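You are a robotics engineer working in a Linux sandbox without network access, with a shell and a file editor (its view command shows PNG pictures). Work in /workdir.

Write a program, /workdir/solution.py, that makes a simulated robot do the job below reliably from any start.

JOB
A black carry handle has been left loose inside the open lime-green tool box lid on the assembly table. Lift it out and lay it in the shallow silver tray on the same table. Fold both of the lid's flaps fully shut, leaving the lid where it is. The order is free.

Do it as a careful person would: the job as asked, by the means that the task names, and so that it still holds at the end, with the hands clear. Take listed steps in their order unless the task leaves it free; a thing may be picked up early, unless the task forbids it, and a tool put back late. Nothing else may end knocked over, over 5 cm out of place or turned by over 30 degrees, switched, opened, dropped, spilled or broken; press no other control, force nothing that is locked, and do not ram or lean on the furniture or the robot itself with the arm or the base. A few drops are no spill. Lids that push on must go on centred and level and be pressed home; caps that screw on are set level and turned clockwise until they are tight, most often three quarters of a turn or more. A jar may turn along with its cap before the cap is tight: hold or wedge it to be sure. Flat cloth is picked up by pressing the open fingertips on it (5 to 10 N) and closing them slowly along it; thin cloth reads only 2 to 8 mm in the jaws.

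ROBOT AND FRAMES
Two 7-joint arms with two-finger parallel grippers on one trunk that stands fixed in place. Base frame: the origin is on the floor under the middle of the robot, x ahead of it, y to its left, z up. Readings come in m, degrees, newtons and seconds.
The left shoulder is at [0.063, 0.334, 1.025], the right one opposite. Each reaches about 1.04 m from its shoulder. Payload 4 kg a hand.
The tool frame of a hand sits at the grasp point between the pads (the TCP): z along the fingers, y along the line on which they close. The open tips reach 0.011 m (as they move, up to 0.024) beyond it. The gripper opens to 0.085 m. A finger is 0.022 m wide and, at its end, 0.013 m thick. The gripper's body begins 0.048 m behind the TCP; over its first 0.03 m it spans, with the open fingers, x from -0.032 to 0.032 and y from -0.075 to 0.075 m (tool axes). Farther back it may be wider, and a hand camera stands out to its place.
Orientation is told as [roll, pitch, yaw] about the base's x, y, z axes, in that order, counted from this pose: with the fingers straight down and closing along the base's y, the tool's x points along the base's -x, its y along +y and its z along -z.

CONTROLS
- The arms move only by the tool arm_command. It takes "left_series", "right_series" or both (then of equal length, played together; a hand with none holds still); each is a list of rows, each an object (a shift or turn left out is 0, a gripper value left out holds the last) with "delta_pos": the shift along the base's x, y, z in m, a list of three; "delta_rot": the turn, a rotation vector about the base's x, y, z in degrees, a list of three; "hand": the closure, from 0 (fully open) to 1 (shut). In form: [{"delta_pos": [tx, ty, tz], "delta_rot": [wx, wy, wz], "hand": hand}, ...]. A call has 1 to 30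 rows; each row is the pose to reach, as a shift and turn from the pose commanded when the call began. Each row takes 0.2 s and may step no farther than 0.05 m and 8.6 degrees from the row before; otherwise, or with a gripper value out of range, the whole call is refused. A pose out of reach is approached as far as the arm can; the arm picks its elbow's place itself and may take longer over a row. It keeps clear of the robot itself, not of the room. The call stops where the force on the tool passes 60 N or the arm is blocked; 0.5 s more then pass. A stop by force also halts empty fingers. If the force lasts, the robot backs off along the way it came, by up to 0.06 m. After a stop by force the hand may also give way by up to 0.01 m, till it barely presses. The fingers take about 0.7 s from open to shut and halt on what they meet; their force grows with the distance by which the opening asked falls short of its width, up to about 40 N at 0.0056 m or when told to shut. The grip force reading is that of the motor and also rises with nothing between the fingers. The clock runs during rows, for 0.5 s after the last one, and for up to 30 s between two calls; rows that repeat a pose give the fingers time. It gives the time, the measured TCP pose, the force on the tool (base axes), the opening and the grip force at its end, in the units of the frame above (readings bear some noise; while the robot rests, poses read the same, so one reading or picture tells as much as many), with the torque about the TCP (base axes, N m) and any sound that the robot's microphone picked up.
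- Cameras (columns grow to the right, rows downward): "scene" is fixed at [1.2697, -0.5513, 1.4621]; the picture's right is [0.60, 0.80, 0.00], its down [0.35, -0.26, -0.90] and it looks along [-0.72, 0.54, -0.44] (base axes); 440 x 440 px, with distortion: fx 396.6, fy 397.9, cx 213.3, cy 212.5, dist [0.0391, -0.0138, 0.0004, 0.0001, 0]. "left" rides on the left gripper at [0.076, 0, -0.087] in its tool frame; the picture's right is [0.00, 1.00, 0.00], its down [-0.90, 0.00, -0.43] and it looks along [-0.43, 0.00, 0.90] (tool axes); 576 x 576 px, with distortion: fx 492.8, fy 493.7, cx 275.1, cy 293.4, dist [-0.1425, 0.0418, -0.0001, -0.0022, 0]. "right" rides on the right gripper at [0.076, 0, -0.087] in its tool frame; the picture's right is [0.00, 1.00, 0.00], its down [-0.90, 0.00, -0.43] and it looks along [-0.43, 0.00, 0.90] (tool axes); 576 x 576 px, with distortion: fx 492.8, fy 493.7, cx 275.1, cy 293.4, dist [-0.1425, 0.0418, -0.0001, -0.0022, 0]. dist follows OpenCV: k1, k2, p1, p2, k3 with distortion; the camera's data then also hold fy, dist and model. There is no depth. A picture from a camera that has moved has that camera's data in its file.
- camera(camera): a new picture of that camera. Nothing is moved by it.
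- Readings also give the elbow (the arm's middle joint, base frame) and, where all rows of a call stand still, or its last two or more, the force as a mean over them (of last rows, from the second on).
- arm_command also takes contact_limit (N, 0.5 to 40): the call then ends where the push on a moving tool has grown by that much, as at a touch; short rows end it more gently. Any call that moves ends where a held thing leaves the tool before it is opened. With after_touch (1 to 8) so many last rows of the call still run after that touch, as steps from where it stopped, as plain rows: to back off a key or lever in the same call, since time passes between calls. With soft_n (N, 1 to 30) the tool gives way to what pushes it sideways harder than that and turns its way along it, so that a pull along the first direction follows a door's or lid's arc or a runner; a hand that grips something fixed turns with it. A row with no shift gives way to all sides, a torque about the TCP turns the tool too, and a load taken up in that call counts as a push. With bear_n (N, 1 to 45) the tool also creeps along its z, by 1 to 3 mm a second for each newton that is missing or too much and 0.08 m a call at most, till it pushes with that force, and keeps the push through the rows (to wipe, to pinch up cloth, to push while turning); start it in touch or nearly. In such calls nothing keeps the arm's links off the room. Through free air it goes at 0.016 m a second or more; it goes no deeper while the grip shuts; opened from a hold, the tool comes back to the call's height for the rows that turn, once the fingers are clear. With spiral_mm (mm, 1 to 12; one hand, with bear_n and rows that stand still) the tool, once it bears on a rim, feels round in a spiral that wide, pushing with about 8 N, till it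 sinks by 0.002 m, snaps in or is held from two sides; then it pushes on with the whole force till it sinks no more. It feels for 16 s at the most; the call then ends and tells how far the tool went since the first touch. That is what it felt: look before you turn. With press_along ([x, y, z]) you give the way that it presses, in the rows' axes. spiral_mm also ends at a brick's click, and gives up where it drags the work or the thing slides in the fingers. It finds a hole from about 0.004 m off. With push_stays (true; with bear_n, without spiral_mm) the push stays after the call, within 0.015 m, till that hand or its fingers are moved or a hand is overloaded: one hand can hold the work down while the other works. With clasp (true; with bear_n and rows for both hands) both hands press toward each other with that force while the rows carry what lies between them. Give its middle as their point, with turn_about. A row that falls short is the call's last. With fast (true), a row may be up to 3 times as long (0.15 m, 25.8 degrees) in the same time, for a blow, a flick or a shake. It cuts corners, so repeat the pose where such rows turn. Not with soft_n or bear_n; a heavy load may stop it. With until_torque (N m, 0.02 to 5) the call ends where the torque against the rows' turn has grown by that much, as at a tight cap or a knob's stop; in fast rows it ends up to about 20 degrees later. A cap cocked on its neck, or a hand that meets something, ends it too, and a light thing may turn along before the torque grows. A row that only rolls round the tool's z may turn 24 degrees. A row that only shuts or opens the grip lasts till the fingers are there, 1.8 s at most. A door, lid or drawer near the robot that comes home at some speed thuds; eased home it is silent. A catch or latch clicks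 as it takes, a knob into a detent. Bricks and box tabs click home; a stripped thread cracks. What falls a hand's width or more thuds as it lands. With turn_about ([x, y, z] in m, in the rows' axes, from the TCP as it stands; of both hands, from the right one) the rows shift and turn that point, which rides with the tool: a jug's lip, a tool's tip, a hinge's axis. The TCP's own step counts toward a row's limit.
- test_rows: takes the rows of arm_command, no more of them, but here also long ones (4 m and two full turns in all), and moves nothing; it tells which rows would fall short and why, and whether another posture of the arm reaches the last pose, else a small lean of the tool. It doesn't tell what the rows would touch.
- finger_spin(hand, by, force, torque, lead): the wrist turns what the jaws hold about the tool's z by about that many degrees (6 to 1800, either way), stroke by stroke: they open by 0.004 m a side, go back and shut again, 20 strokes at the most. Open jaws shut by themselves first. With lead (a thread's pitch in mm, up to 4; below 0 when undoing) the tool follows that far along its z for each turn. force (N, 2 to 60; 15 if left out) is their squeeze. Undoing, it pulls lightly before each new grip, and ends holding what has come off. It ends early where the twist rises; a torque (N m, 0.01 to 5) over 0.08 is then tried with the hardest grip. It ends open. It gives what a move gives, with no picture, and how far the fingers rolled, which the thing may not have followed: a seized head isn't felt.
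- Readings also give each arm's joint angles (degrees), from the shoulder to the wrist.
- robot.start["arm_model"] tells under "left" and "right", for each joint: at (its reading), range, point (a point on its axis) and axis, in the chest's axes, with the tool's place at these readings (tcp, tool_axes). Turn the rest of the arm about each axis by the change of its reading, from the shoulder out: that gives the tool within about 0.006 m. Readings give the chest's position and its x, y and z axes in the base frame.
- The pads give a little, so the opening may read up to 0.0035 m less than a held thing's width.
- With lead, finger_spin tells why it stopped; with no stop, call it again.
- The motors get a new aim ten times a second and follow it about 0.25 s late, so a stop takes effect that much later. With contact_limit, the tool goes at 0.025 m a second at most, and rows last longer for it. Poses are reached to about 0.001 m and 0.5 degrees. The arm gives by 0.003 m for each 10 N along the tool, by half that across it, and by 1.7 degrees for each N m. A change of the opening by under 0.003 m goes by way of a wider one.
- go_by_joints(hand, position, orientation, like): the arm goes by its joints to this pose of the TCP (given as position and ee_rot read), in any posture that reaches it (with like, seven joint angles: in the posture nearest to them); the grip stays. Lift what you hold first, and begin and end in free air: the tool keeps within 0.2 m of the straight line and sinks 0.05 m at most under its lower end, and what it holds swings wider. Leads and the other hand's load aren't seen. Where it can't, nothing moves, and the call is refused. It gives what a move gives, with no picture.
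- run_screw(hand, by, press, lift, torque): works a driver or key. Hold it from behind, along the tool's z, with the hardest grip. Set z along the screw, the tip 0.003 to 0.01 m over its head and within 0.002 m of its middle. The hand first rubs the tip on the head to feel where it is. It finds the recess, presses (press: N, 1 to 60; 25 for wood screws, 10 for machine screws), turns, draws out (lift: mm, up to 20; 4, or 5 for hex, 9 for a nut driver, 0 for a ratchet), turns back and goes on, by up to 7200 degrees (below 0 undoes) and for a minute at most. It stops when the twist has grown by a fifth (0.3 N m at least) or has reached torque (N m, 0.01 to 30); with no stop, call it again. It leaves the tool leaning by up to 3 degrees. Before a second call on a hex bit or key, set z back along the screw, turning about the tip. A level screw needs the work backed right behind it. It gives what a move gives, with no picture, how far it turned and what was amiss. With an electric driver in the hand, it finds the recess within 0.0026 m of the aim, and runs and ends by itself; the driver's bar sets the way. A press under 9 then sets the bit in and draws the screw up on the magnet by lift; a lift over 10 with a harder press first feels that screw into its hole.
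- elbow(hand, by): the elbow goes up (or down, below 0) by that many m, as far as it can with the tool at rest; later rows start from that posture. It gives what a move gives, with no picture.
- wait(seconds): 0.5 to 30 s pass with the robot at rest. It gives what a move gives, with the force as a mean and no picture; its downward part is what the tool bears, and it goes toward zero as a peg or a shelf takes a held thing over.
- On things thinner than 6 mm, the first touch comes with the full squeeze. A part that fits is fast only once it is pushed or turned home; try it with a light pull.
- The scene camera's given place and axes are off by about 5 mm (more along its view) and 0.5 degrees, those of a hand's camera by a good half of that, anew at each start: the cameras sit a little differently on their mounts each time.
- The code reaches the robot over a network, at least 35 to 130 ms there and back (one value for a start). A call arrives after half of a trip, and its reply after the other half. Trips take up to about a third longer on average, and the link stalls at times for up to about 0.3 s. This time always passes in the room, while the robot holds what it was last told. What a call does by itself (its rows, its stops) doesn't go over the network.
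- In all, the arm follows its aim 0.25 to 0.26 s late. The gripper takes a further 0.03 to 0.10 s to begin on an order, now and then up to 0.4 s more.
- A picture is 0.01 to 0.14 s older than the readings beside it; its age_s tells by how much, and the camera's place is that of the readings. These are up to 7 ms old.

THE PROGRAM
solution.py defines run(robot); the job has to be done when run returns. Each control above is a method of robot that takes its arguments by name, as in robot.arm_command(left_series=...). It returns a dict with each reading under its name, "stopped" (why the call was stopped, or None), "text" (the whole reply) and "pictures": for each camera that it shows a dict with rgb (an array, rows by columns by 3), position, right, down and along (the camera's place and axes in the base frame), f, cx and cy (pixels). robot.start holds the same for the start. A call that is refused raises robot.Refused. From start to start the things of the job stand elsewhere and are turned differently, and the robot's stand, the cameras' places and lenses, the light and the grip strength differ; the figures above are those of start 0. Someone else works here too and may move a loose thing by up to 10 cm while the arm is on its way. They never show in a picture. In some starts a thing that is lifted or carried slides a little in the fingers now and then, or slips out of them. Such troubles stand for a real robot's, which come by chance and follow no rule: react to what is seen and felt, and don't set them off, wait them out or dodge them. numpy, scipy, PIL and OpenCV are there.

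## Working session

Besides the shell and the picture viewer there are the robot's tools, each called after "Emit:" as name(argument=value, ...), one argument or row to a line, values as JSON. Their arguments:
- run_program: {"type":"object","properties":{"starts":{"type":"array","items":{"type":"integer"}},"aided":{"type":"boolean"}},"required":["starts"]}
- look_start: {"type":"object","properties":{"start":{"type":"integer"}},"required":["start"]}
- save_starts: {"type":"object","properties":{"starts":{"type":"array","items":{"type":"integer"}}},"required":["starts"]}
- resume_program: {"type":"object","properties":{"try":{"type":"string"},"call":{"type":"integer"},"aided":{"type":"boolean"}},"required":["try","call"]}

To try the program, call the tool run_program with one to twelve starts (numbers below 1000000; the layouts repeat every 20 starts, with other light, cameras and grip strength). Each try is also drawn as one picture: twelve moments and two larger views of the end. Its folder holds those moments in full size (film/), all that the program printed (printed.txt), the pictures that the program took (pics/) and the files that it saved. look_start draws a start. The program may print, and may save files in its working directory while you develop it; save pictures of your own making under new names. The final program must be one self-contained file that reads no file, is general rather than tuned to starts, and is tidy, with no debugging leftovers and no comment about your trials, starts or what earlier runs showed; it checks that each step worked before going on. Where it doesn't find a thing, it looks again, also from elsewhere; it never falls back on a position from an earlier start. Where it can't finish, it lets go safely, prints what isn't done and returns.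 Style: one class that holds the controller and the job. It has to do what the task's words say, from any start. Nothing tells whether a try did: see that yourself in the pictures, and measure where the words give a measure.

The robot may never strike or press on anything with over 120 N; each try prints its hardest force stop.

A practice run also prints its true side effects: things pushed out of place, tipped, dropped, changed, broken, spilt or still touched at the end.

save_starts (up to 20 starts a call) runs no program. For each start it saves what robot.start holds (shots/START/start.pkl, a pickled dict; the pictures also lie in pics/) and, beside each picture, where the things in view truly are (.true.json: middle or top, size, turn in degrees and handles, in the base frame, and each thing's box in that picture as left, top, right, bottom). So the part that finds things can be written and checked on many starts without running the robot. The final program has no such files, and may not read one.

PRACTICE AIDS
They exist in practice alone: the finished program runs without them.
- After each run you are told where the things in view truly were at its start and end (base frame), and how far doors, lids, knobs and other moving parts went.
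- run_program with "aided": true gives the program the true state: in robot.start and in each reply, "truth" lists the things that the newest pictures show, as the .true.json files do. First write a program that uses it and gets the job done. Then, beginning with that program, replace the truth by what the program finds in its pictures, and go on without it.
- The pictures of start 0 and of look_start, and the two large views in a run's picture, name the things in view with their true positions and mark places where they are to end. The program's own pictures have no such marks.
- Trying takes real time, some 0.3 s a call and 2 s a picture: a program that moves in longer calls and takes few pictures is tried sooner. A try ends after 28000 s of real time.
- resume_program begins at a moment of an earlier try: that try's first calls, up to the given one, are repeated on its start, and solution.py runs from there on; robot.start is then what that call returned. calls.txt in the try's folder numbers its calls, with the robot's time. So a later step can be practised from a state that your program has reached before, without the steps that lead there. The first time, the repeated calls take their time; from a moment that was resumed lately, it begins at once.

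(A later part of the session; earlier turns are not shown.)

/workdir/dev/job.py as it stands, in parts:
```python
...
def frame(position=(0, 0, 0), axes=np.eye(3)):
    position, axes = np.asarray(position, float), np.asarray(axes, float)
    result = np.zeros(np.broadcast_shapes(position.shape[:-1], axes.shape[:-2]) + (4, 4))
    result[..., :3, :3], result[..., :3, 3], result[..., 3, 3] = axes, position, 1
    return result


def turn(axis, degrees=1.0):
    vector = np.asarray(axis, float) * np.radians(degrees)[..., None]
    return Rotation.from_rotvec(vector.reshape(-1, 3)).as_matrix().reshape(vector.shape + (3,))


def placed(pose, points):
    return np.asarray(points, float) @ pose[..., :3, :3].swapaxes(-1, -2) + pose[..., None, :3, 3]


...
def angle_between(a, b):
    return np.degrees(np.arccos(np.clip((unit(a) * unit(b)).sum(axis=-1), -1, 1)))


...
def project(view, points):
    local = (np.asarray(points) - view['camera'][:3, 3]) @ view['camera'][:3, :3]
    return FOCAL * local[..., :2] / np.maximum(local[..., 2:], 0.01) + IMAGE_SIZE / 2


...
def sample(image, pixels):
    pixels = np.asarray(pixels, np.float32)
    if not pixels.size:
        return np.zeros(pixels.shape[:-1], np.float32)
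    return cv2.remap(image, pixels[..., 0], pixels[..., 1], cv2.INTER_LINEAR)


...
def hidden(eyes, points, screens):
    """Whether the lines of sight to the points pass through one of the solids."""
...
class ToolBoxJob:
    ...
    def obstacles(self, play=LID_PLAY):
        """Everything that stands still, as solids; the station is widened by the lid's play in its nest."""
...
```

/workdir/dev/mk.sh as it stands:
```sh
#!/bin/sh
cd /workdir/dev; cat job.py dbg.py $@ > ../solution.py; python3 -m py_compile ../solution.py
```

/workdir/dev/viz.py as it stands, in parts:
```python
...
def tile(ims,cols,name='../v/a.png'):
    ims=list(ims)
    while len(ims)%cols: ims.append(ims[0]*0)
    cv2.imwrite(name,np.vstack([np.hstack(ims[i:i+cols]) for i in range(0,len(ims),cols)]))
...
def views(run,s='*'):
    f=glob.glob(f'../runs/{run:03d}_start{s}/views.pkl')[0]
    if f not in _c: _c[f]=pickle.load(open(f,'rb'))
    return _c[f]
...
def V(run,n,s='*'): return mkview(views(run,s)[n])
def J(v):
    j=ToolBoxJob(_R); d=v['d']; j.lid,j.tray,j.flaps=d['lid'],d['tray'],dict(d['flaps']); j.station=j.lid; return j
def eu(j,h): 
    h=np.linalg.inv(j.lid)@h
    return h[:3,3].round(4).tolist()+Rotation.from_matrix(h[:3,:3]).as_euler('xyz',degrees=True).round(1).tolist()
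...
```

View /workdir/v/a.png

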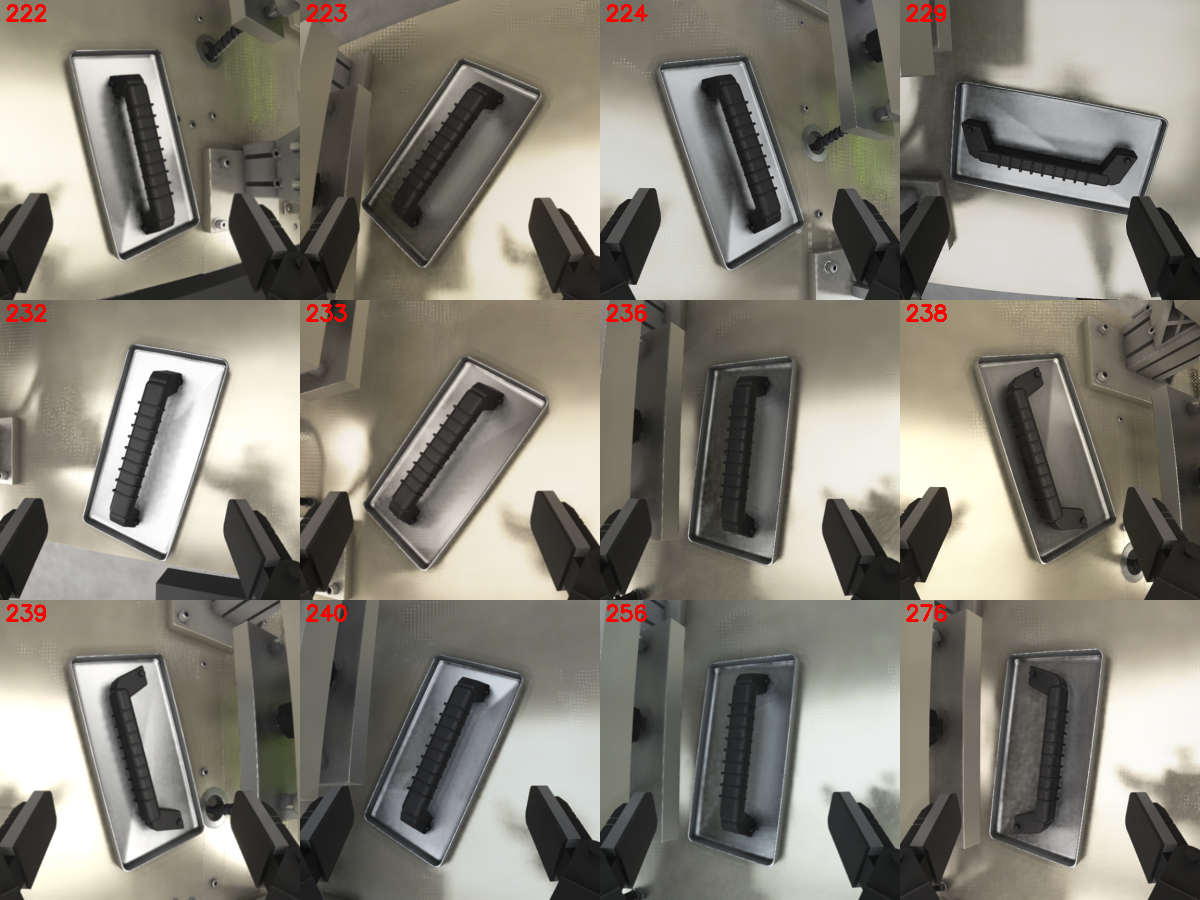

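```bash
cd /workdir/dev && cp job.py job_074.py && ./mk.sh drop.py
```

```text
(no output)
```

Emit:
run_program(
  starts=[196,200,201,202,203,205,207,209],
  aided=true,
)

```text
start 196: the program ran to its end; ended at 468 s after 151 calls; force stops 0; side effects: handle was dropped, not set down; picture: runs/075_start196/film.png
truly, at the start (base frame, m): carry handle middle [0.64, -0.255, 0.97], turned -90.0 degrees; left flap of lid number one middle [0.703, -0.205, 1.03], turned to 91.0 degrees (shut 0.0, open 98.0); right flap of lid number one middle [0.703, -0.453, 1.03], turned to 88.0 degrees (shut 0.0, open 98.0); left closing rod middle [0.548, -0.168, 0.981], turned to -0.0 degrees (shut 0.0, open 80.0); right press ram middle [0.678, 0.164, 0.948], slid to 0.0 (shut 0.0, open 0.05); right closing rod middle [0.548, -0.493, 0.981], turned to -0.0 degrees (shut 0.0, open 80.0)
truly, at the end (base frame, m): carry handle middle [0.666, 0.553, 0.868], turned -107.0 degrees; weighing tray top [0.672, 0.565, 0.854], turned 169.0 degrees; left flap of lid number one middle [0.703, -0.25, 0.986], turned to -0.0 degrees (shut 0.0, open 98.0); right flap of lid number one middle [0.703, -0.409, 0.986], turned to -0.0 degrees (shut 0.0, open 98.0); weighing tray middle [0.672, 0.565, 0.858], turned 169.0 degrees; left press ram middle [0.695, 0.63, 0.95], slid to 0.0 (shut 0.0, open 0.05); right press ram middle [0.678, 0.164, 0.948], slid to 0.0 (shut 0.0, open 0.05); left closing rod middle [0.548, -0.168, 0.981], turned to -0.0 degrees (shut 0.0, open 80.0); right closing rod middle [0.548, -0.493, 0.981], turned to -0.0 degrees (shut 0.0, open 80.0); tool box lid number one middle [0.702, -0.329, 0.967], turned -90.0 degrees
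truly, parts that move: left flap of lid number one turns from 0 (shut) to 98 (open) degrees: 91 at the start, -0 to 91 on the way, -0 at the end; right flap of lid number one turns from 0 (shut) to 98 (open) degrees: 88 at the start, -0 to 88.2 on the way, -0 at the end; left closing rod turns from 0 (shut) to 80 (open) degrees: -0 at the start, -0 to -0 on the way, -0 at the end; right press ram slides from 0 (shut) to 50 (open) mm: 0 at the start, 0 to 0 on the way, 0 at the end; right closing rod turns from 0 (shut) to 80 (open) degrees: -0 at the start, -0 to -0 on the way, -0 at the end; left press ram slides from 0 (shut) to 50 (open) mm: 0 at the start, 0 to 0 on the way, 0 at the end

start 200: the program ran to its end; ended at 454 s after 162 calls; force stops 0; side effects: none; picture: runs/075_start200/film.png
truly, at the start (base frame, m): carry handle middle [0.64, -0.205, 0.97], turned -90.0 degrees; weighing tray top [0.624, 0.587, 0.854], turned -27.0 degrees; left flap of lid number one middle [0.703, -0.155, 1.03], turned to 91.0 degrees (shut 0.0, open 98.0); right flap of lid number one middle [0.703, -0.403, 1.03], turned to 88.0 degrees (shut 0.0, open 98.0); left closing rod middle [0.548, -0.118, 0.981], turned to -0.0 degrees (shut 0.0, open 80.0); right closing rod middle [0.548, -0.443, 0.981], turned to -0.0 degrees (shut 0.0, open 80.0); right press ram middle [0.678, 0.214, 0.948], slid to 0.0 (shut 0.0, open 0.05)
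truly, at the end (base frame, m): carry handle middle [0.627, 0.585, 0.868], turned 64.0 degrees; weighing tray top [0.624, 0.587, 0.854], turned -27.0 degrees; left flap of lid number one middle [0.703, -0.201, 0.986], turned to -0.0 degrees (shut 0.0, open 98.0); right flap of lid number one middle [0.703, -0.36, 0.986], turned to -0.0 degrees (shut 0.0, open 98.0); weighing tray middle [0.624, 0.587, 0.858], turned -27.0 degrees; left press ram middle [0.695, 0.68, 0.95], slid to 0.0 (shut 0.0, open 0.05); right press ram middle [0.678, 0.214, 0.948], slid to 0.0 (shut 0.0, open 0.05); right closing rod middle [0.548, -0.443, 0.981], turned to -0.0 degrees (shut 0.0, open 80.0); left closing rod middle [0.548, -0.118, 0.981], turned to -0.0 degrees (shut 0.0, open 80.0); tool box lid number one middle [0.702, -0.28, 0.967], turned -90.0 degrees
truly, parts that move: left flap of lid number one turns from 0 (shut) to 98 (open) degrees: 91 at the start, -0 to 91 on the way, -0 at the end; right flap of lid number one turns from 0 (shut) to 98 (open) degrees: 88 at the start, -0 to 88 on the way, -0 at the end; left closing rod turns from 0 (shut) to 80 (open) degrees: -0 at the start, -0 to -0 on the way, -0 at the end; right closing rod turns from 0 (shut) to 80 (open) degrees: -0 at the start, -0 to -0 on the way, -0 at the end; right press ram slides from 0 (shut) to 50 (open) mm: 0 at the start, 0 to 0 on the way, 0 at the end; left press ram slides from 0 (shut) to 50 (open) mm: 0 at the start, 0 to 0 on the way, 0 at the end

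start 201: the program ran to its end; ended at 325 s after 122 calls; force stops 0; side effects: handle was dropped, not set down; picture: runs/075_start201/film.png
truly, at the start (base frame, m): carry handle middle [0.632, -0.205, 0.97], turned -90.0 degrees; weighing tray top [0.474, 0.46, 0.854], turned 24.0 degrees; left flap of lid number one middle [0.695, -0.155, 1.03], turned to 91.0 degrees (shut 0.0, open 98.0); right flap of lid number one middle [0.695, -0.403, 1.03], turned to 88.0 degrees (shut 0.0, open 98.0); left closing rod middle [0.548, -0.118, 0.981], turned to -0.0 degrees (shut 0.0, open 80.0); right closing rod middle [0.548, -0.443, 0.981], turned to -0.0 degrees (shut 0.0, open 80.0); tool box lid number one middle [0.694, -0.279, 0.967], turned -90.0 degrees; right press ram middle [0.678, 0.214, 0.948], slid to 0.0 (shut 0.0, open 0.05)
truly, at the end (base frame, m): carry handle middle [0.475, 0.458, 0.868], turned -66.0 degrees; weighing tray top [0.474, 0.46, 0.854], turned 24.0 degrees; left flap of lid number one middle [0.695, -0.155, 1.03], turned to 91.0 degrees (shut 0.0, open 98.0); right flap of lid number one middle [0.695, -0.403, 1.03], turned to 88.0 degrees (shut 0.0, open 98.0); weighing tray middle [0.474, 0.46, 0.858], turned 24.0 degrees; right closing rod middle [0.548, -0.443, 0.981], turned to -0.0 degrees (shut 0.0, open 80.0); left closing rod middle [0.548, -0.118, 0.981], turned to -0.0 degrees (shut 0.0, open 80.0); tool box lid number one middle [0.694, -0.279, 0.967], turned -90.0 degrees; right press ram middle [0.678, 0.214, 0.948], slid to 0.0 (shut 0.0, open 0.05)
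truly, parts that move: left flap of lid number one turns from 0 (shut) to 98 (open) degrees: 91 at the start, 91 to 91 on the way, 91 at the end; right flap of lid number one turns from 0 (shut) to 98 (open) degrees: 88 at the start, 88 to 88 on the way, 88 at the end; left closing rod turns from 0 (shut) to 80 (open) degrees: -0 at the start, -0 to -0 on the way, -0 at the end; right closing rod turns from 0 (shut) to 80 (open) degrees: -0 at the start, -0 to -0 on the way, -0 at the end; right press ram slides from 0 (shut) to 50 (open) mm: 0 at the start, 0 to 0 on the way, 0 at the end; left press ram slides from 0 (shut) to 50 (open) mm: 0 at the start, 0 to 0 on the way, 0 at the end

start 202: the program ran to its end; ended at 554 s after 188 calls; force stops 0; side effects: handle was dropped, not set down; picture: runs/075_start202/film.png
truly, at the start (base frame, m): carry handle middle [0.65, -0.155, 0.97], turned -90.0 degrees; weighing tray top [0.417, 0.401, 0.854], turned -165.0 degrees; left flap of lid number one middle [0.713, -0.105, 1.03], turned to 91.0 degrees (shut 0.0, open 98.0); right flap of lid number one middle [0.713, -0.353, 1.03], turned to 88.0 degrees (shut 0.0, open 98.0); left closing rod middle [0.548, -0.068, 0.981], turned to -0.0 degrees (shut 0.0, open 80.0); right closing rod middle [0.548, -0.393, 0.981], turned to -0.0 degrees (shut 0.0, open 80.0); right press ram middle [0.678, 0.264, 0.948], slid to 0.0 (shut 0.0, open 0.05)
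truly, at the end (base frame, m): carry handle middle [0.415, 0.4, 0.875], turned -75.0 degrees; weighing tray top [0.417, 0.401, 0.854], turned -165.0 degrees; left flap of lid number one middle [0.713, -0.1, 1.03], turned to 98.0 degrees (shut 0.0, open 98.0); right flap of lid number one middle [0.713, -0.353, 1.03], turned to 88.0 degrees (shut 0.0, open 98.0); weighing tray middle [0.417, 0.401, 0.858], turned -165.0 degrees; right closing rod middle [0.548, -0.393, 0.981], turned to -0.0 degrees (shut 0.0, open 80.0); left closing rod middle [0.548, -0.068, 0.981], turned to -0.0 degrees (shut 0.0, open 80.0); right press ram middle [0.678, 0.264, 0.948], slid to 0.0 (shut 0.0, open 0.05); tool box lid number one middle [0.712, -0.229, 0.967], turned -90.0 degrees; left press ram middle [0.695, 0.73, 0.95], slid to 0.0 (shut 0.0, open 0.05)
truly, parts that move: left flap of lid number one turns from 0 (shut) to 98 (open) degrees: 91 at the start, 91 to 98 on the way, 98 at the end; right flap of lid number one turns from 0 (shut) to 98 (open) degrees: 88 at the start, 88 to 88 on the way, 88 at the end; left closing rod turns from 0 (shut) to 80 (open) degrees: -0 at the start, -0 to -0 on the way, -0 at the end; right closing rod turns from 0 (shut) to 80 (open) degrees: -0 at the start, -0 to -0 on the way, -0 at the end; right press ram slides from 0 (shut) to 50 (open) mm: 0 at the start, 0 to 0 on the way, 0 at the end; left press ram slides from 0 (shut) to 50 (open) mm: 0 at the start, 0 to 0 on the way, 0 at the end

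start 203: the program ran to its end; ended at 451 s after 159 calls; force stops 0; side effects: handle was dropped, not set down; picture: runs/075_start203/film.png
truly, at the start (base frame, m): carry handle middle [0.69, -0.255, 0.97], turned -90.0 degrees; left flap of lid number one middle [0.753, -0.205, 1.03], turned to 91.0 degrees (shut 0.0, open 98.0); right flap of lid number one middle [0.753, -0.453, 1.03], turned to 88.0 degrees (shut 0.0, open 98.0); left closing rod middle [0.598, -0.168, 0.981], turned to -0.0 degrees (shut 0.0, open 80.0); right closing rod middle [0.598, -0.493, 0.981], turned to -0.0 degrees (shut 0.0, open 80.0); right press ram middle [0.728, 0.164, 0.948], slid to 0.0 (shut 0.0, open 0.05); tool box lid number one middle [0.752, -0.329, 0.967], turned -90.0 degrees
truly, at the end (base frame, m): carry handle middle [0.769, 0.515, 0.868], turned 50.0 degrees; weighing tray top [0.796, 0.527, 0.854], turned 142.0 degrees; left flap of lid number one middle [0.753, -0.25, 0.986], turned to -0.0 degrees (shut 0.0, open 98.0); right flap of lid number one middle [0.753, -0.409, 0.986], turned to -0.0 degrees (shut 0.0, open 98.0); left press ram middle [0.745, 0.63, 0.95], slid to 0.0 (shut 0.0, open 0.05); weighing tray middle [0.796, 0.527, 0.858], turned 142.0 degrees; right press ram middle [0.728, 0.164, 0.948], slid to 0.0 (shut 0.0, open 0.05); left closing rod middle [0.598, -0.168, 0.981], turned to -0.0 degrees (shut 0.0, open 80.0); right closing rod middle [0.598, -0.493, 0.981], turned to -0.0 degrees (shut 0.0, open 80.0); tool box lid number one middle [0.752, -0.329, 0.967], turned -90.0 degrees
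truly, parts that move: left flap of lid number one turns from 0 (shut) to 98 (open) degrees: 91 at the start, -0 to 91 on the way, -0 at the end; right flap of lid number one turns from 0 (shut) to 98 (open) degrees: 88 at the start, -0 to 88 on the way, -0 at the end; left closing rod turns from 0 (shut) to 80 (open) degrees: -0 at the start, -0 to -0 on the way, -0 at the end; right closing rod turns from 0 (shut) to 80 (open) degrees: -0 at the start, -0 to -0 on the way, -0 at the end; right press ram slides from 0 (shut) to 50 (open) mm: 0 at the start, 0 to 0 on the way, 0 at the end; left press ram slides from 0 (shut) to 50 (open) mm: 0 at the start, 0 to 0 on the way, 0 at the end

start 205: the program ran to its end; ended at 481 s after 163 calls; force stops 0; side effects: handle was dropped, not set down; picture: runs/075_start205/film.png
truly, at the start (base frame, m): carry handle middle [0.69, -0.205, 0.97], turned -90.0 degrees; left flap of lid number one middle [0.753, -0.155, 1.03], turned to 91.0 degrees (shut 0.0, open 98.0); right flap of lid number one middle [0.753, -0.403, 1.03], turned to 88.0 degrees (shut 0.0, open 98.0); left closing rod middle [0.598, -0.117, 0.981], turned to -0.0 degrees (shut 0.0, open 80.0)
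truly, at the end (base frame, m): carry handle middle [0.673, 0.456, 0.868], turned -69.0 degrees; weighing tray top [0.672, 0.452, 0.854], turned -159.0 degrees; left flap of lid number one middle [0.754, -0.2, 0.986], turned to -0.0 degrees (shut 0.0, open 98.0); right flap of lid number one middle [0.754, -0.359, 0.986], turned to -0.0 degrees (shut 0.0, open 98.0); weighing tray middle [0.672, 0.452, 0.858], turned -159.0 degrees; right press ram middle [0.728, 0.214, 0.948], slid to 0.0 (shut 0.0, open 0.05); left press ram middle [0.745, 0.68, 0.95], slid to 0.0 (shut 0.0, open 0.05); right closing rod middle [0.598, -0.443, 0.981], turned to -0.0 degrees (shut 0.0, open 80.0); left closing rod middle [0.598, -0.117, 0.981], turned to -0.0 degrees (shut 0.0, open 80.0); tool box lid number one middle [0.752, -0.279, 0.967], turned -90.0 degrees
truly, parts that move: left flap of lid number one turns from 0 (shut) to 98 (open) degrees: 91 at the start, -0 to 91 on the way, -0 at the end; right flap of lid number one turns from 0 (shut) to 98 (open) degrees: 88 at the start, -0 to 88 on the way, -0 at the end; left closing rod turns from 0 (shut) to 80 (open) degrees: -0 at the start, -0 to -0 on the way, -0 at the end; right closing rod turns from 0 (shut) to 80 (open) degrees: -0 at the start, -0 to -0 on the way, -0 at the end; left press ram slides from 0 (shut) to 50 (open) mm: 0 at the start, 0 to 0 on the way, 0 at the end; right press ram slides from 0 (shut) to 50 (open) mm: 0 at the start, 0 to 0 on the way, 0 at the end

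start 207: the program ran to its end; ended at 399 s after 134 calls; force stops 0; side effects: handle was dropped, not set down; picture: runs/075_start207/film.png
truly, at the start (base frame, m): carry handle middle [0.64, -0.255, 0.97], turned -90.0 degrees; weighing tray top [0.615, 0.489, 0.854], turned -116.0 degrees; left flap of lid number one middle [0.703, -0.205, 1.03], turned to 91.0 degrees (shut 0.0, open 98.0); right flap of lid number one middle [0.703, -0.453, 1.03], turned to 88.0 degrees (shut 0.0, open 98.0); left closing rod middle [0.548, -0.168, 0.981], turned to -0.0 degrees (shut 0.0, open 80.0); right closing rod middle [0.548, -0.493, 0.981], turned to -0.0 degrees (shut 0.0, open 80.0); right press ram middle [0.678, 0.164, 0.948], slid to 0.0 (shut 0.0, open 0.05); tool box lid number one middle [0.702, -0.329, 0.967], turned -90.0 degrees
truly, at the end (base frame, m): carry handle middle [0.625, 0.184, 0.871], turned -104.0 degrees; weighing tray top [0.615, 0.489, 0.854], turned -116.0 degrees; left flap of lid number one middle [0.703, -0.205, 1.03], turned to 91.0 degrees (shut 0.0, open 98.0); right flap of lid number one middle [0.703, -0.453, 1.03], turned to 88.0 degrees (shut 0.0, open 98.0); right closing rod middle [0.548, -0.493, 0.981], turned to -0.0 degrees (shut 0.0, open 80.0); tool box lid number one middle [0.702, -0.329, 0.967], turned -90.0 degrees; left closing rod middle [0.548, -0.168, 0.981], turned to -0.0 degrees (shut 0.0, open 80.0)
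truly, parts that move: left flap of lid number one turns from 0 (shut) to 98 (open) degrees: 91 at the start, 91 to 91 on the way, 91 at the end; right flap of lid number one turns from 0 (shut) to 98 (open) degrees: 88 at the start, 88 to 88 on the way, 88 at the end; left closing rod turns from 0 (shut) to 80 (open) degrees: -0 at the start, -0 to -0 on the way, -0 at the end; right closing rod turns from 0 (shut) to 80 (open) degrees: -0 at the start, -0 to -0 on the way, -0 at the end; right press ram slides from 0 (shut) to 50 (open) mm: 0 at the start, 0 to 0 on the way, 0 at the end; left press ram slides from 0 (shut) to 50 (open) mm: 0 at the start, 0 to 0 on the way, 0 at the end
Stopped: the handle is not to be seen.

start 209: the program ran to its end; ended at 407 s after 141 calls; force stops 0; side effects: handle was dropped, not set down; picture: runs/075_start209/film.png
truly, at the start (base frame, m): carry handle middle [0.699, -0.255, 0.97], turned -90.0 degrees; weighing tray top [0.53, 0.512, 0.854], turned -100.0 degrees; left flap of lid number one middle [0.762, -0.205, 1.03], turned to 91.0 degrees (shut 0.0, open 98.0); right flap of lid number one middle [0.762, -0.453, 1.03], turned to 88.0 degrees (shut 0.0, open 98.0); left closing rod middle [0.598, -0.168, 0.981], turned to -0.0 degrees (shut 0.0, open 80.0); right closing rod middle [0.598, -0.493, 0.981], turned to -0.0 degrees (shut 0.0, open 80.0); right press ram middle [0.728, 0.164, 0.948], slid to 0.0 (shut 0.0, open 0.05)
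truly, at the end (base frame, m): carry handle middle [0.529, 0.511, 0.875], turned -10.0 degrees; weighing tray top [0.53, 0.512, 0.854], turned -100.0 degrees; left flap of lid number one middle [0.762, -0.251, 0.986], turned to -0.0 degrees (shut 0.0, open 98.0); right flap of lid number one middle [0.762, -0.41, 0.986], turned to -0.0 degrees (shut 0.0, open 98.0); weighing tray middle [0.53, 0.512, 0.858], turned -100.0 degrees; left press ram middle [0.745, 0.63, 0.95], slid to 0.0 (shut 0.0, open 0.05); left closing rod middle [0.598, -0.168, 0.981], turned to -0.0 degrees (shut 0.0, open 80.0); right press ram middle [0.728, 0.164, 0.948], slid to 0.0 (shut 0.0, open 0.05); right closing rod middle [0.598, -0.493, 0.981], turned to -0.0 degrees (shut 0.0, open 80.0); tool box lid number one middle [0.761, -0.329, 0.967], turned -90.0 degrees
truly, parts that move: left flap of lid number one turns from 0 (shut) to 98 (open) degrees: 91 at the start, -0 to 91 on the way, -0 at the end; right flap of lid number one turns from 0 (shut) to 98 (open) degrees: 88 at the start, -0 to 88 on the way, -0 at the end; left closing rod turns from 0 (shut) to 80 (open) degrees: -0 at the start, -0 to -0 on the way, -0 at the end; right closing rod turns from 0 (shut) to 80 (open) degrees: -0 at the start, -0 to -0 on the way, -0 at the end; right press ram slides from 0 (shut) to 50 (open) mm: 0 at the start, 0 to 0 on the way, 0 at the end; left press ram slides from 0 (shut) to 50 (open) mm: 0 at the start, 0 to 0 on the way, 0 at the end
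```

```bash
cd /workdir; ./an 075; ./lg 075 207 | tail -40
```

```text
196 Dr (-0.15,0.22,0.87) (-0.15,0.22,0.87) SLIP Dl (-0.15,0.29,0.86) Dl (-0.10,0.74,0.86) Dl (-0.03,0.88,0.87) OK t=467.8  
200 Dr (-0.16,0.29,0.86) Dl (-0.15,0.48,1.05) (-0.15,0.48,1.05) tow#114 (-0.21,0.44,1.04) Dl (-0.18,0.76,0.86) Dl (-0.07,0.86,0.87) OK t=454.2  
201 Dr (-0.13,0.38,0.86) Dl (-0.15,0.46,1.04) Dl (-0.03,0.78,0.87) Dl (-0.13,0.78,0.88) (-0.22,0.74,0.87) OK t=325.3  
202 doubt nopick#24 (-0.06,0.08,0.97) Dr (-0.16,0.28,0.86) Dl (-0.07,0.38,0.86) Dl (-0.17,0.36,0.86) Dl (-0.16,0.36,0.86) Dl (-0.09,0.34,0.86) Dl (-0.12,0.32,0.87) posture#176 (-0.30,0.63,0.88) OK t=554.1  
203 doubt nopick#24 (-0.08,0.05,0.97) Dr (-0.14,0.26,0.86) Dl (-0.21,0.48,1.05) (-0.21,0.48,1.05) Dl (-0.12,0.78,0.86) Dl (0.02,0.84,0.87) OK t=450.8  
205 Dr (-0.14,0.24,0.87) Dl (-0.20,0.34,0.87) (-0.20,0.34,0.87) Dl (-0.31,0.67,0.86) Dl (-0.21,0.69,0.88) (-0.08,0.74,0.87) OK t=480.5  
207 doubt nopick#24 (-0.04,0.05,0.97) Dr (-0.15,0.29,0.86) Dl posture#83 nolook#84 posture#86 posture#89 nolook#90 posture#92 FAIL t=398.7  Stopped: the handle is not to be seen.
209 Dr (-0.16,0.32,0.86) Dl (-0.25,0.53,0.87) (-0.25,0.53,0.87) tow#113 (-0.26,0.64,0.87) (-0.23,0.84,0.88) OK t=407.0  
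#29 v10 find_lid [ 0.7057 -0.3292] -0.03 (91.050,88.254) TRUE [ 0.702 -0.33 ] 91.0 88.0
#33 v12 find_handle -> P[-0.0423,0.0521,0.9703,0,-0.1,-1.2] q=0.79 TRUE [-0.0441,0.0517,0.97] yaw -91.0 tilt 0
#33 v12 plan_transfer -> {hand=right grasp=T[-0.042,0.052,1.007,-1,0,0] o=0.050 w=0.026 grip_cost=11.275 place=T[-0.16,0.31,0.908,0,0,0] to_tray=False cost=26.303} 
better_places n=0 best=99.0
#33 v12 shift_clear -> False 
   #44 t=104.9 right stop=None ['heard: thud'] T[-0.131,0.246,1.2,-1,-22,0] F=[-0.4,-1.1,-0.4]
DROP right at P[-0.111,0.2292,1.1653,0.1,-22.1,-0.2]
#46 v14 travel(right,T[-0.16,0.31,0.953,0,0,0]) -> False 
#46 v14 deliver -> [0.586,-0.083,0.87] 
#49 v15 find_tray P[-0.0879,0.8189,0.854,0.0,0.0,63.9] TRUE [-0.0892,0.8178,0.858] yaw -116.0 tilt 0
#53 v17 find_handle -> P[-0.1475,0.2912,0.8635,89.9,0,17.6] q=0.82 TRUE [-0.1478,0.2908,0.864] yaw 108.0 tilt 94
#53 v17 plan_transfer -> {hand=left grasp=T[-0.141,0.281,0.884,18,6,-6] o=0.040 w=0.016 grip_cost=3.725 place=T[-0.098,0.821,0.891,-117,4,11] to_tray=True cost=4.217}  [14s]
   #65 t=173.7 left stop=None ['heard: thud,thud'] T[-0.183,0.484,1.159,-56,-22,3] F=[-0.2,0.5,1.2]
DROP left at P[-0.1645,0.4825,1.1442,113.9,-19.0,-57.2]
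#67 v19 travel(left,T[-0.234,0.701,0.936,-117,4,11]) -> False 
#67 v19 deliver -> [0.538,0.163,1.05] 
#70 v20 find_tray P[-0.0879,0.8187,0.854,0.0,0.0,63.9] TRUE [-0.0892,0.8178,0.858] yaw -116.0 tilt 0
#74 v22 fit_any_way_up -> (P[-0.472,0.6769,0.8172,-36.3,0.2,90.0],0.444) 
#78 v24 fit_any_way_up -> (P[-0.4688,0.6532,0.8246,-42.0,0.0,89.9],0.392) 
   #81 t=215.4 left stop=None ["left hand out of reach,approached as far as the arm can: row 11 (row 11: the arm would meet the robot's body; short by 0.01 m and 1.0 degrees)"] T[-0.478,0.38
#83 v25 take_posture 
   #84 t=229.9 left stop=None ["left hand out of reach,approached as far as the arm can: row 17 (row 17: the arm would meet the robot's body; short by 0.028 m and 1.0 degrees)"] T[-0.502,0.4
#84 v25 travel(left,T[-0.549,0.347,1.005,0,-49,6]) -> False 
#84 v25 look_at(left,[0.251,0.031,0.863],0.280,[-0.55,0.002,0.0]) 
#86 v25 take_posture 
   #87 t=243.5 left stop=None ["left hand out of reach,approached as far as the arm can: row 16 (row 16: the arm would meet the robot's body; short by 0.009 m and 0.0 degrees)"] T[-0.485,0.4
#89 v25 take_posture 
   #90 t=256.1 left stop=None ["left hand out of reach,approached as far as the arm can: row 16 (row 16: the arm would meet the robot's body; short by 0.01 m and 0.0 degrees)"] T[-0.483,0.41
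#90 v25 travel(left,T[-0.563,0.294,0.994,0,-55,6]) -> False 
#90 v25 look_at(left,[0.25,-0.023,0.863],0.280,[-0.55,0.001,0.0]) 
#92 v25 take_posture 
#104 v30 fit_any_way_up -> (P[-0.2105,0.0294,0.9585,-90.0,0.0,87.6],0.322) 
#106 v31 fit_any_way_up -> (P[-0.171,0.1625,1.019,0,0.0,0.2],0.252) 
#112 v33 fit_any_way_up -> (P[0.0384,0.1281,0.9585,-90.0,0,-0.2],0.470) 
#114 v34 fit_any_way_up -> (P[-0.0234,0.1388,0.9549,154.2,-0.2,-0.2],0.231) 
#128 v40 fit_any_way_up -> (P[-0.2022,-0.0507,1.0326,33.4,-0.6,90.2],0.360) 
#132 v42 fit_any_way_up -> (P[-0.0396,-0.1539,0.966,0,0,-179.9],0.389) 
#134 v43 fit_any_way_up -> (P[0.0049,-0.1406,0.9659,180.0,0,-0.0],0.392) 
RESULT FAIL drops left 4
end t=398.7 calls=134 undone=['handle',1,-1] cpu=160
```

```bash
cd /workdir/dev; cat > t82.py <<'E'
from viz import *
vs=views(75,207); ims=[]
for n in range(20,len(vs)):
    v=V(75,n,207); j=J(v)
    H=frame((0.625,0.184,0.871),turn(Z,-14))
    pts=placed(H,np.outer(np.linspace(-.08,.08,9),X))
    vis=sample(v['free'],project(v,pts[None]))*~hidden(v['camera'][:3,3],pts,j.obstacles(0))
    print(n,v['d']['hand'],eu(j,v['camera'])[:3],round(float(angle_between(v['camera'][:3,2],-Z))),vis.mean().round(2))
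    if vis.mean()>0 :
        im=np.uint8(v['rgb'][...,::-1]).copy(); cv2.polylines(im,[np.int32(project(v,pts))],False,(255,0,255),1); cv2.putText(im,str(n),(10,30),0,1,(0,0,255),2); ims.append(cv2.resize(im,(400,400),interpolation=cv2.INTER_AREA))
print(vs[-1]['truth']['carry handle'])
if ims: tile(ims[:6],3)
E
python3 t82.py; grep -l resume *.py; cat slot.py | head -30; sed -n 60,70p ../runs/075_start207/calls.txt
```

```text
20 left [-0.1682, 0.4907, 1.3693] 0 0.22
21 left [-0.324, 0.6683, 1.115] 30 0.0
22 left [-0.1674, 0.4923, 1.3668] 0 0.22
23 left [-0.3324, 0.6532, 1.1079] 30 0.0
24 left [-0.2191, 0.4785, 1.3695] 0 0.33
25 left [-0.1598, 0.2788, 1.1911] 0 0.0
26 left [-0.3222, 0.6619, 1.1874] 0 0.33
27 left [-0.151, 0.7388, 1.1949] 0 0.11
28 left [-0.3021, 0.2348, 1.3152] 6 0.0
29 right [-0.2988, 0.0148, 1.2251] 18 0.0
30 right [-0.1774, 0.3051, 1.26] 30 0.0
31 left [-0.0518, 0.2517, 1.1882] 6 0.0
32 right [0.036, 0.2443, 1.2144] 24 0.0
33 right [-0.0382, 0.2387, 1.2326] 18 0.0
34 left [0.0498, 0.7029, 1.1898] 0 0.0
35 left [0.0335, 0.2536, 1.1767] 17 0.0
36 right [-0.062, 0.0722, 1.2862] 0 0.0
37 right [0.0671, 0.0703, 1.2865] 6 0.0
38 right [-0.0617, -0.0706, 1.291] 0 0.0
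39 right [-0.3337, -0.0455, 1.3018] 30 0.0
40 right [-0.0599, -0.255, 1.1875] 6 0.0
41 right [-0.0397, -0.2151, 1.2241] 18 0.0
42 right [0.0246, -0.2271, 1.2627] 18 0.0
{'name': 'carry handle', 'centre': [0.625, 0.184, 0.871], 'size': [0.029, 0.19, 0.042], 'yaw': -104.0, 'tilt': 0, 'foot_top_z': [0.85, 0.892]}
ctx.py

# deliberate releases over the near press (development only)
class Drops: left = 3; rng = None
_deliver = Dev.deliver
def deliver(self, plan):
    if Drops.rng is None: Drops.rng = np.random.default_rng(int(abs(self.robot.start['pictures']['left']['f']) * 1000))
    hand = plan['hand']
    if not (plan['to_tray'] and Drops.left): return _deliver(self, plan)
    self.ease_out(hand)
    if not self.holding(hand): return _deliver(self, plan)
    h = np.linalg.inv(self.station) @ self.tool(hand) @ self.held[hand]
    for _ in range(200):
        r = Drops.rng
        if Drops.left == 3: p, yaw = (-0.079, r.uniform(0.48, 0.51), 1.165), r.uniform(82, 98)
        else: p, yaw = (r.uniform(-0.25, -0.1), r.uniform(0.43, 0.53), r.uniform(1.07, 1.16)), r.uniform(0, 180)
        goal = self.station @ frame(p, turn(Z, yaw + r.choice([0, 180]) - heading(h)) @ h[:3, :3]) @ np.linalg.inv(self.held[hand])
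        if strain(hand, goal) < -0.02 and self.clearance(goal[None], self.opening(hand), 0.02, self.held[hand])[0] > 0.004: break
    else: return _deliver(self, plan)
    self.travel(hand, goal); Drops.left -= 1
    where = (goal @ self.held[hand])[:3, 3] if self.held[hand] is not None else goal[:3, 3]
    LOG.append(f'DROP {hand} at {np.round(p, 3)} {yaw:.0f}')
    self.set_opening(hand, self.opening(hand) + 0.014); self.call('wait', seconds=0.5); self.held[hand] = None
    return np.r_[where[:2], self.floor_under(where) + 0.02]
Dev.deliver = deliver
def run_(self):
    self.attempt(self.get_ready, self.find_station, self.find_tray, self.move_handle)
    LOG.append('RESULT %s drops left %d' % ('FAIL' if 'handle' in self.undone else 'OK', Drops.left))
Dev.run = run_
60 154.6 s camera
61 155.9 s arm_command
62 157.4 s arm_command
63 165.9 s arm_command
64 172.5 s arm_command
65 173.7 s arm_command
66 174.7 s wait
67 175.7 s arm_command
68 179.2 s arm_command
69 180.8 s arm_command
70 180.9 s camera
```

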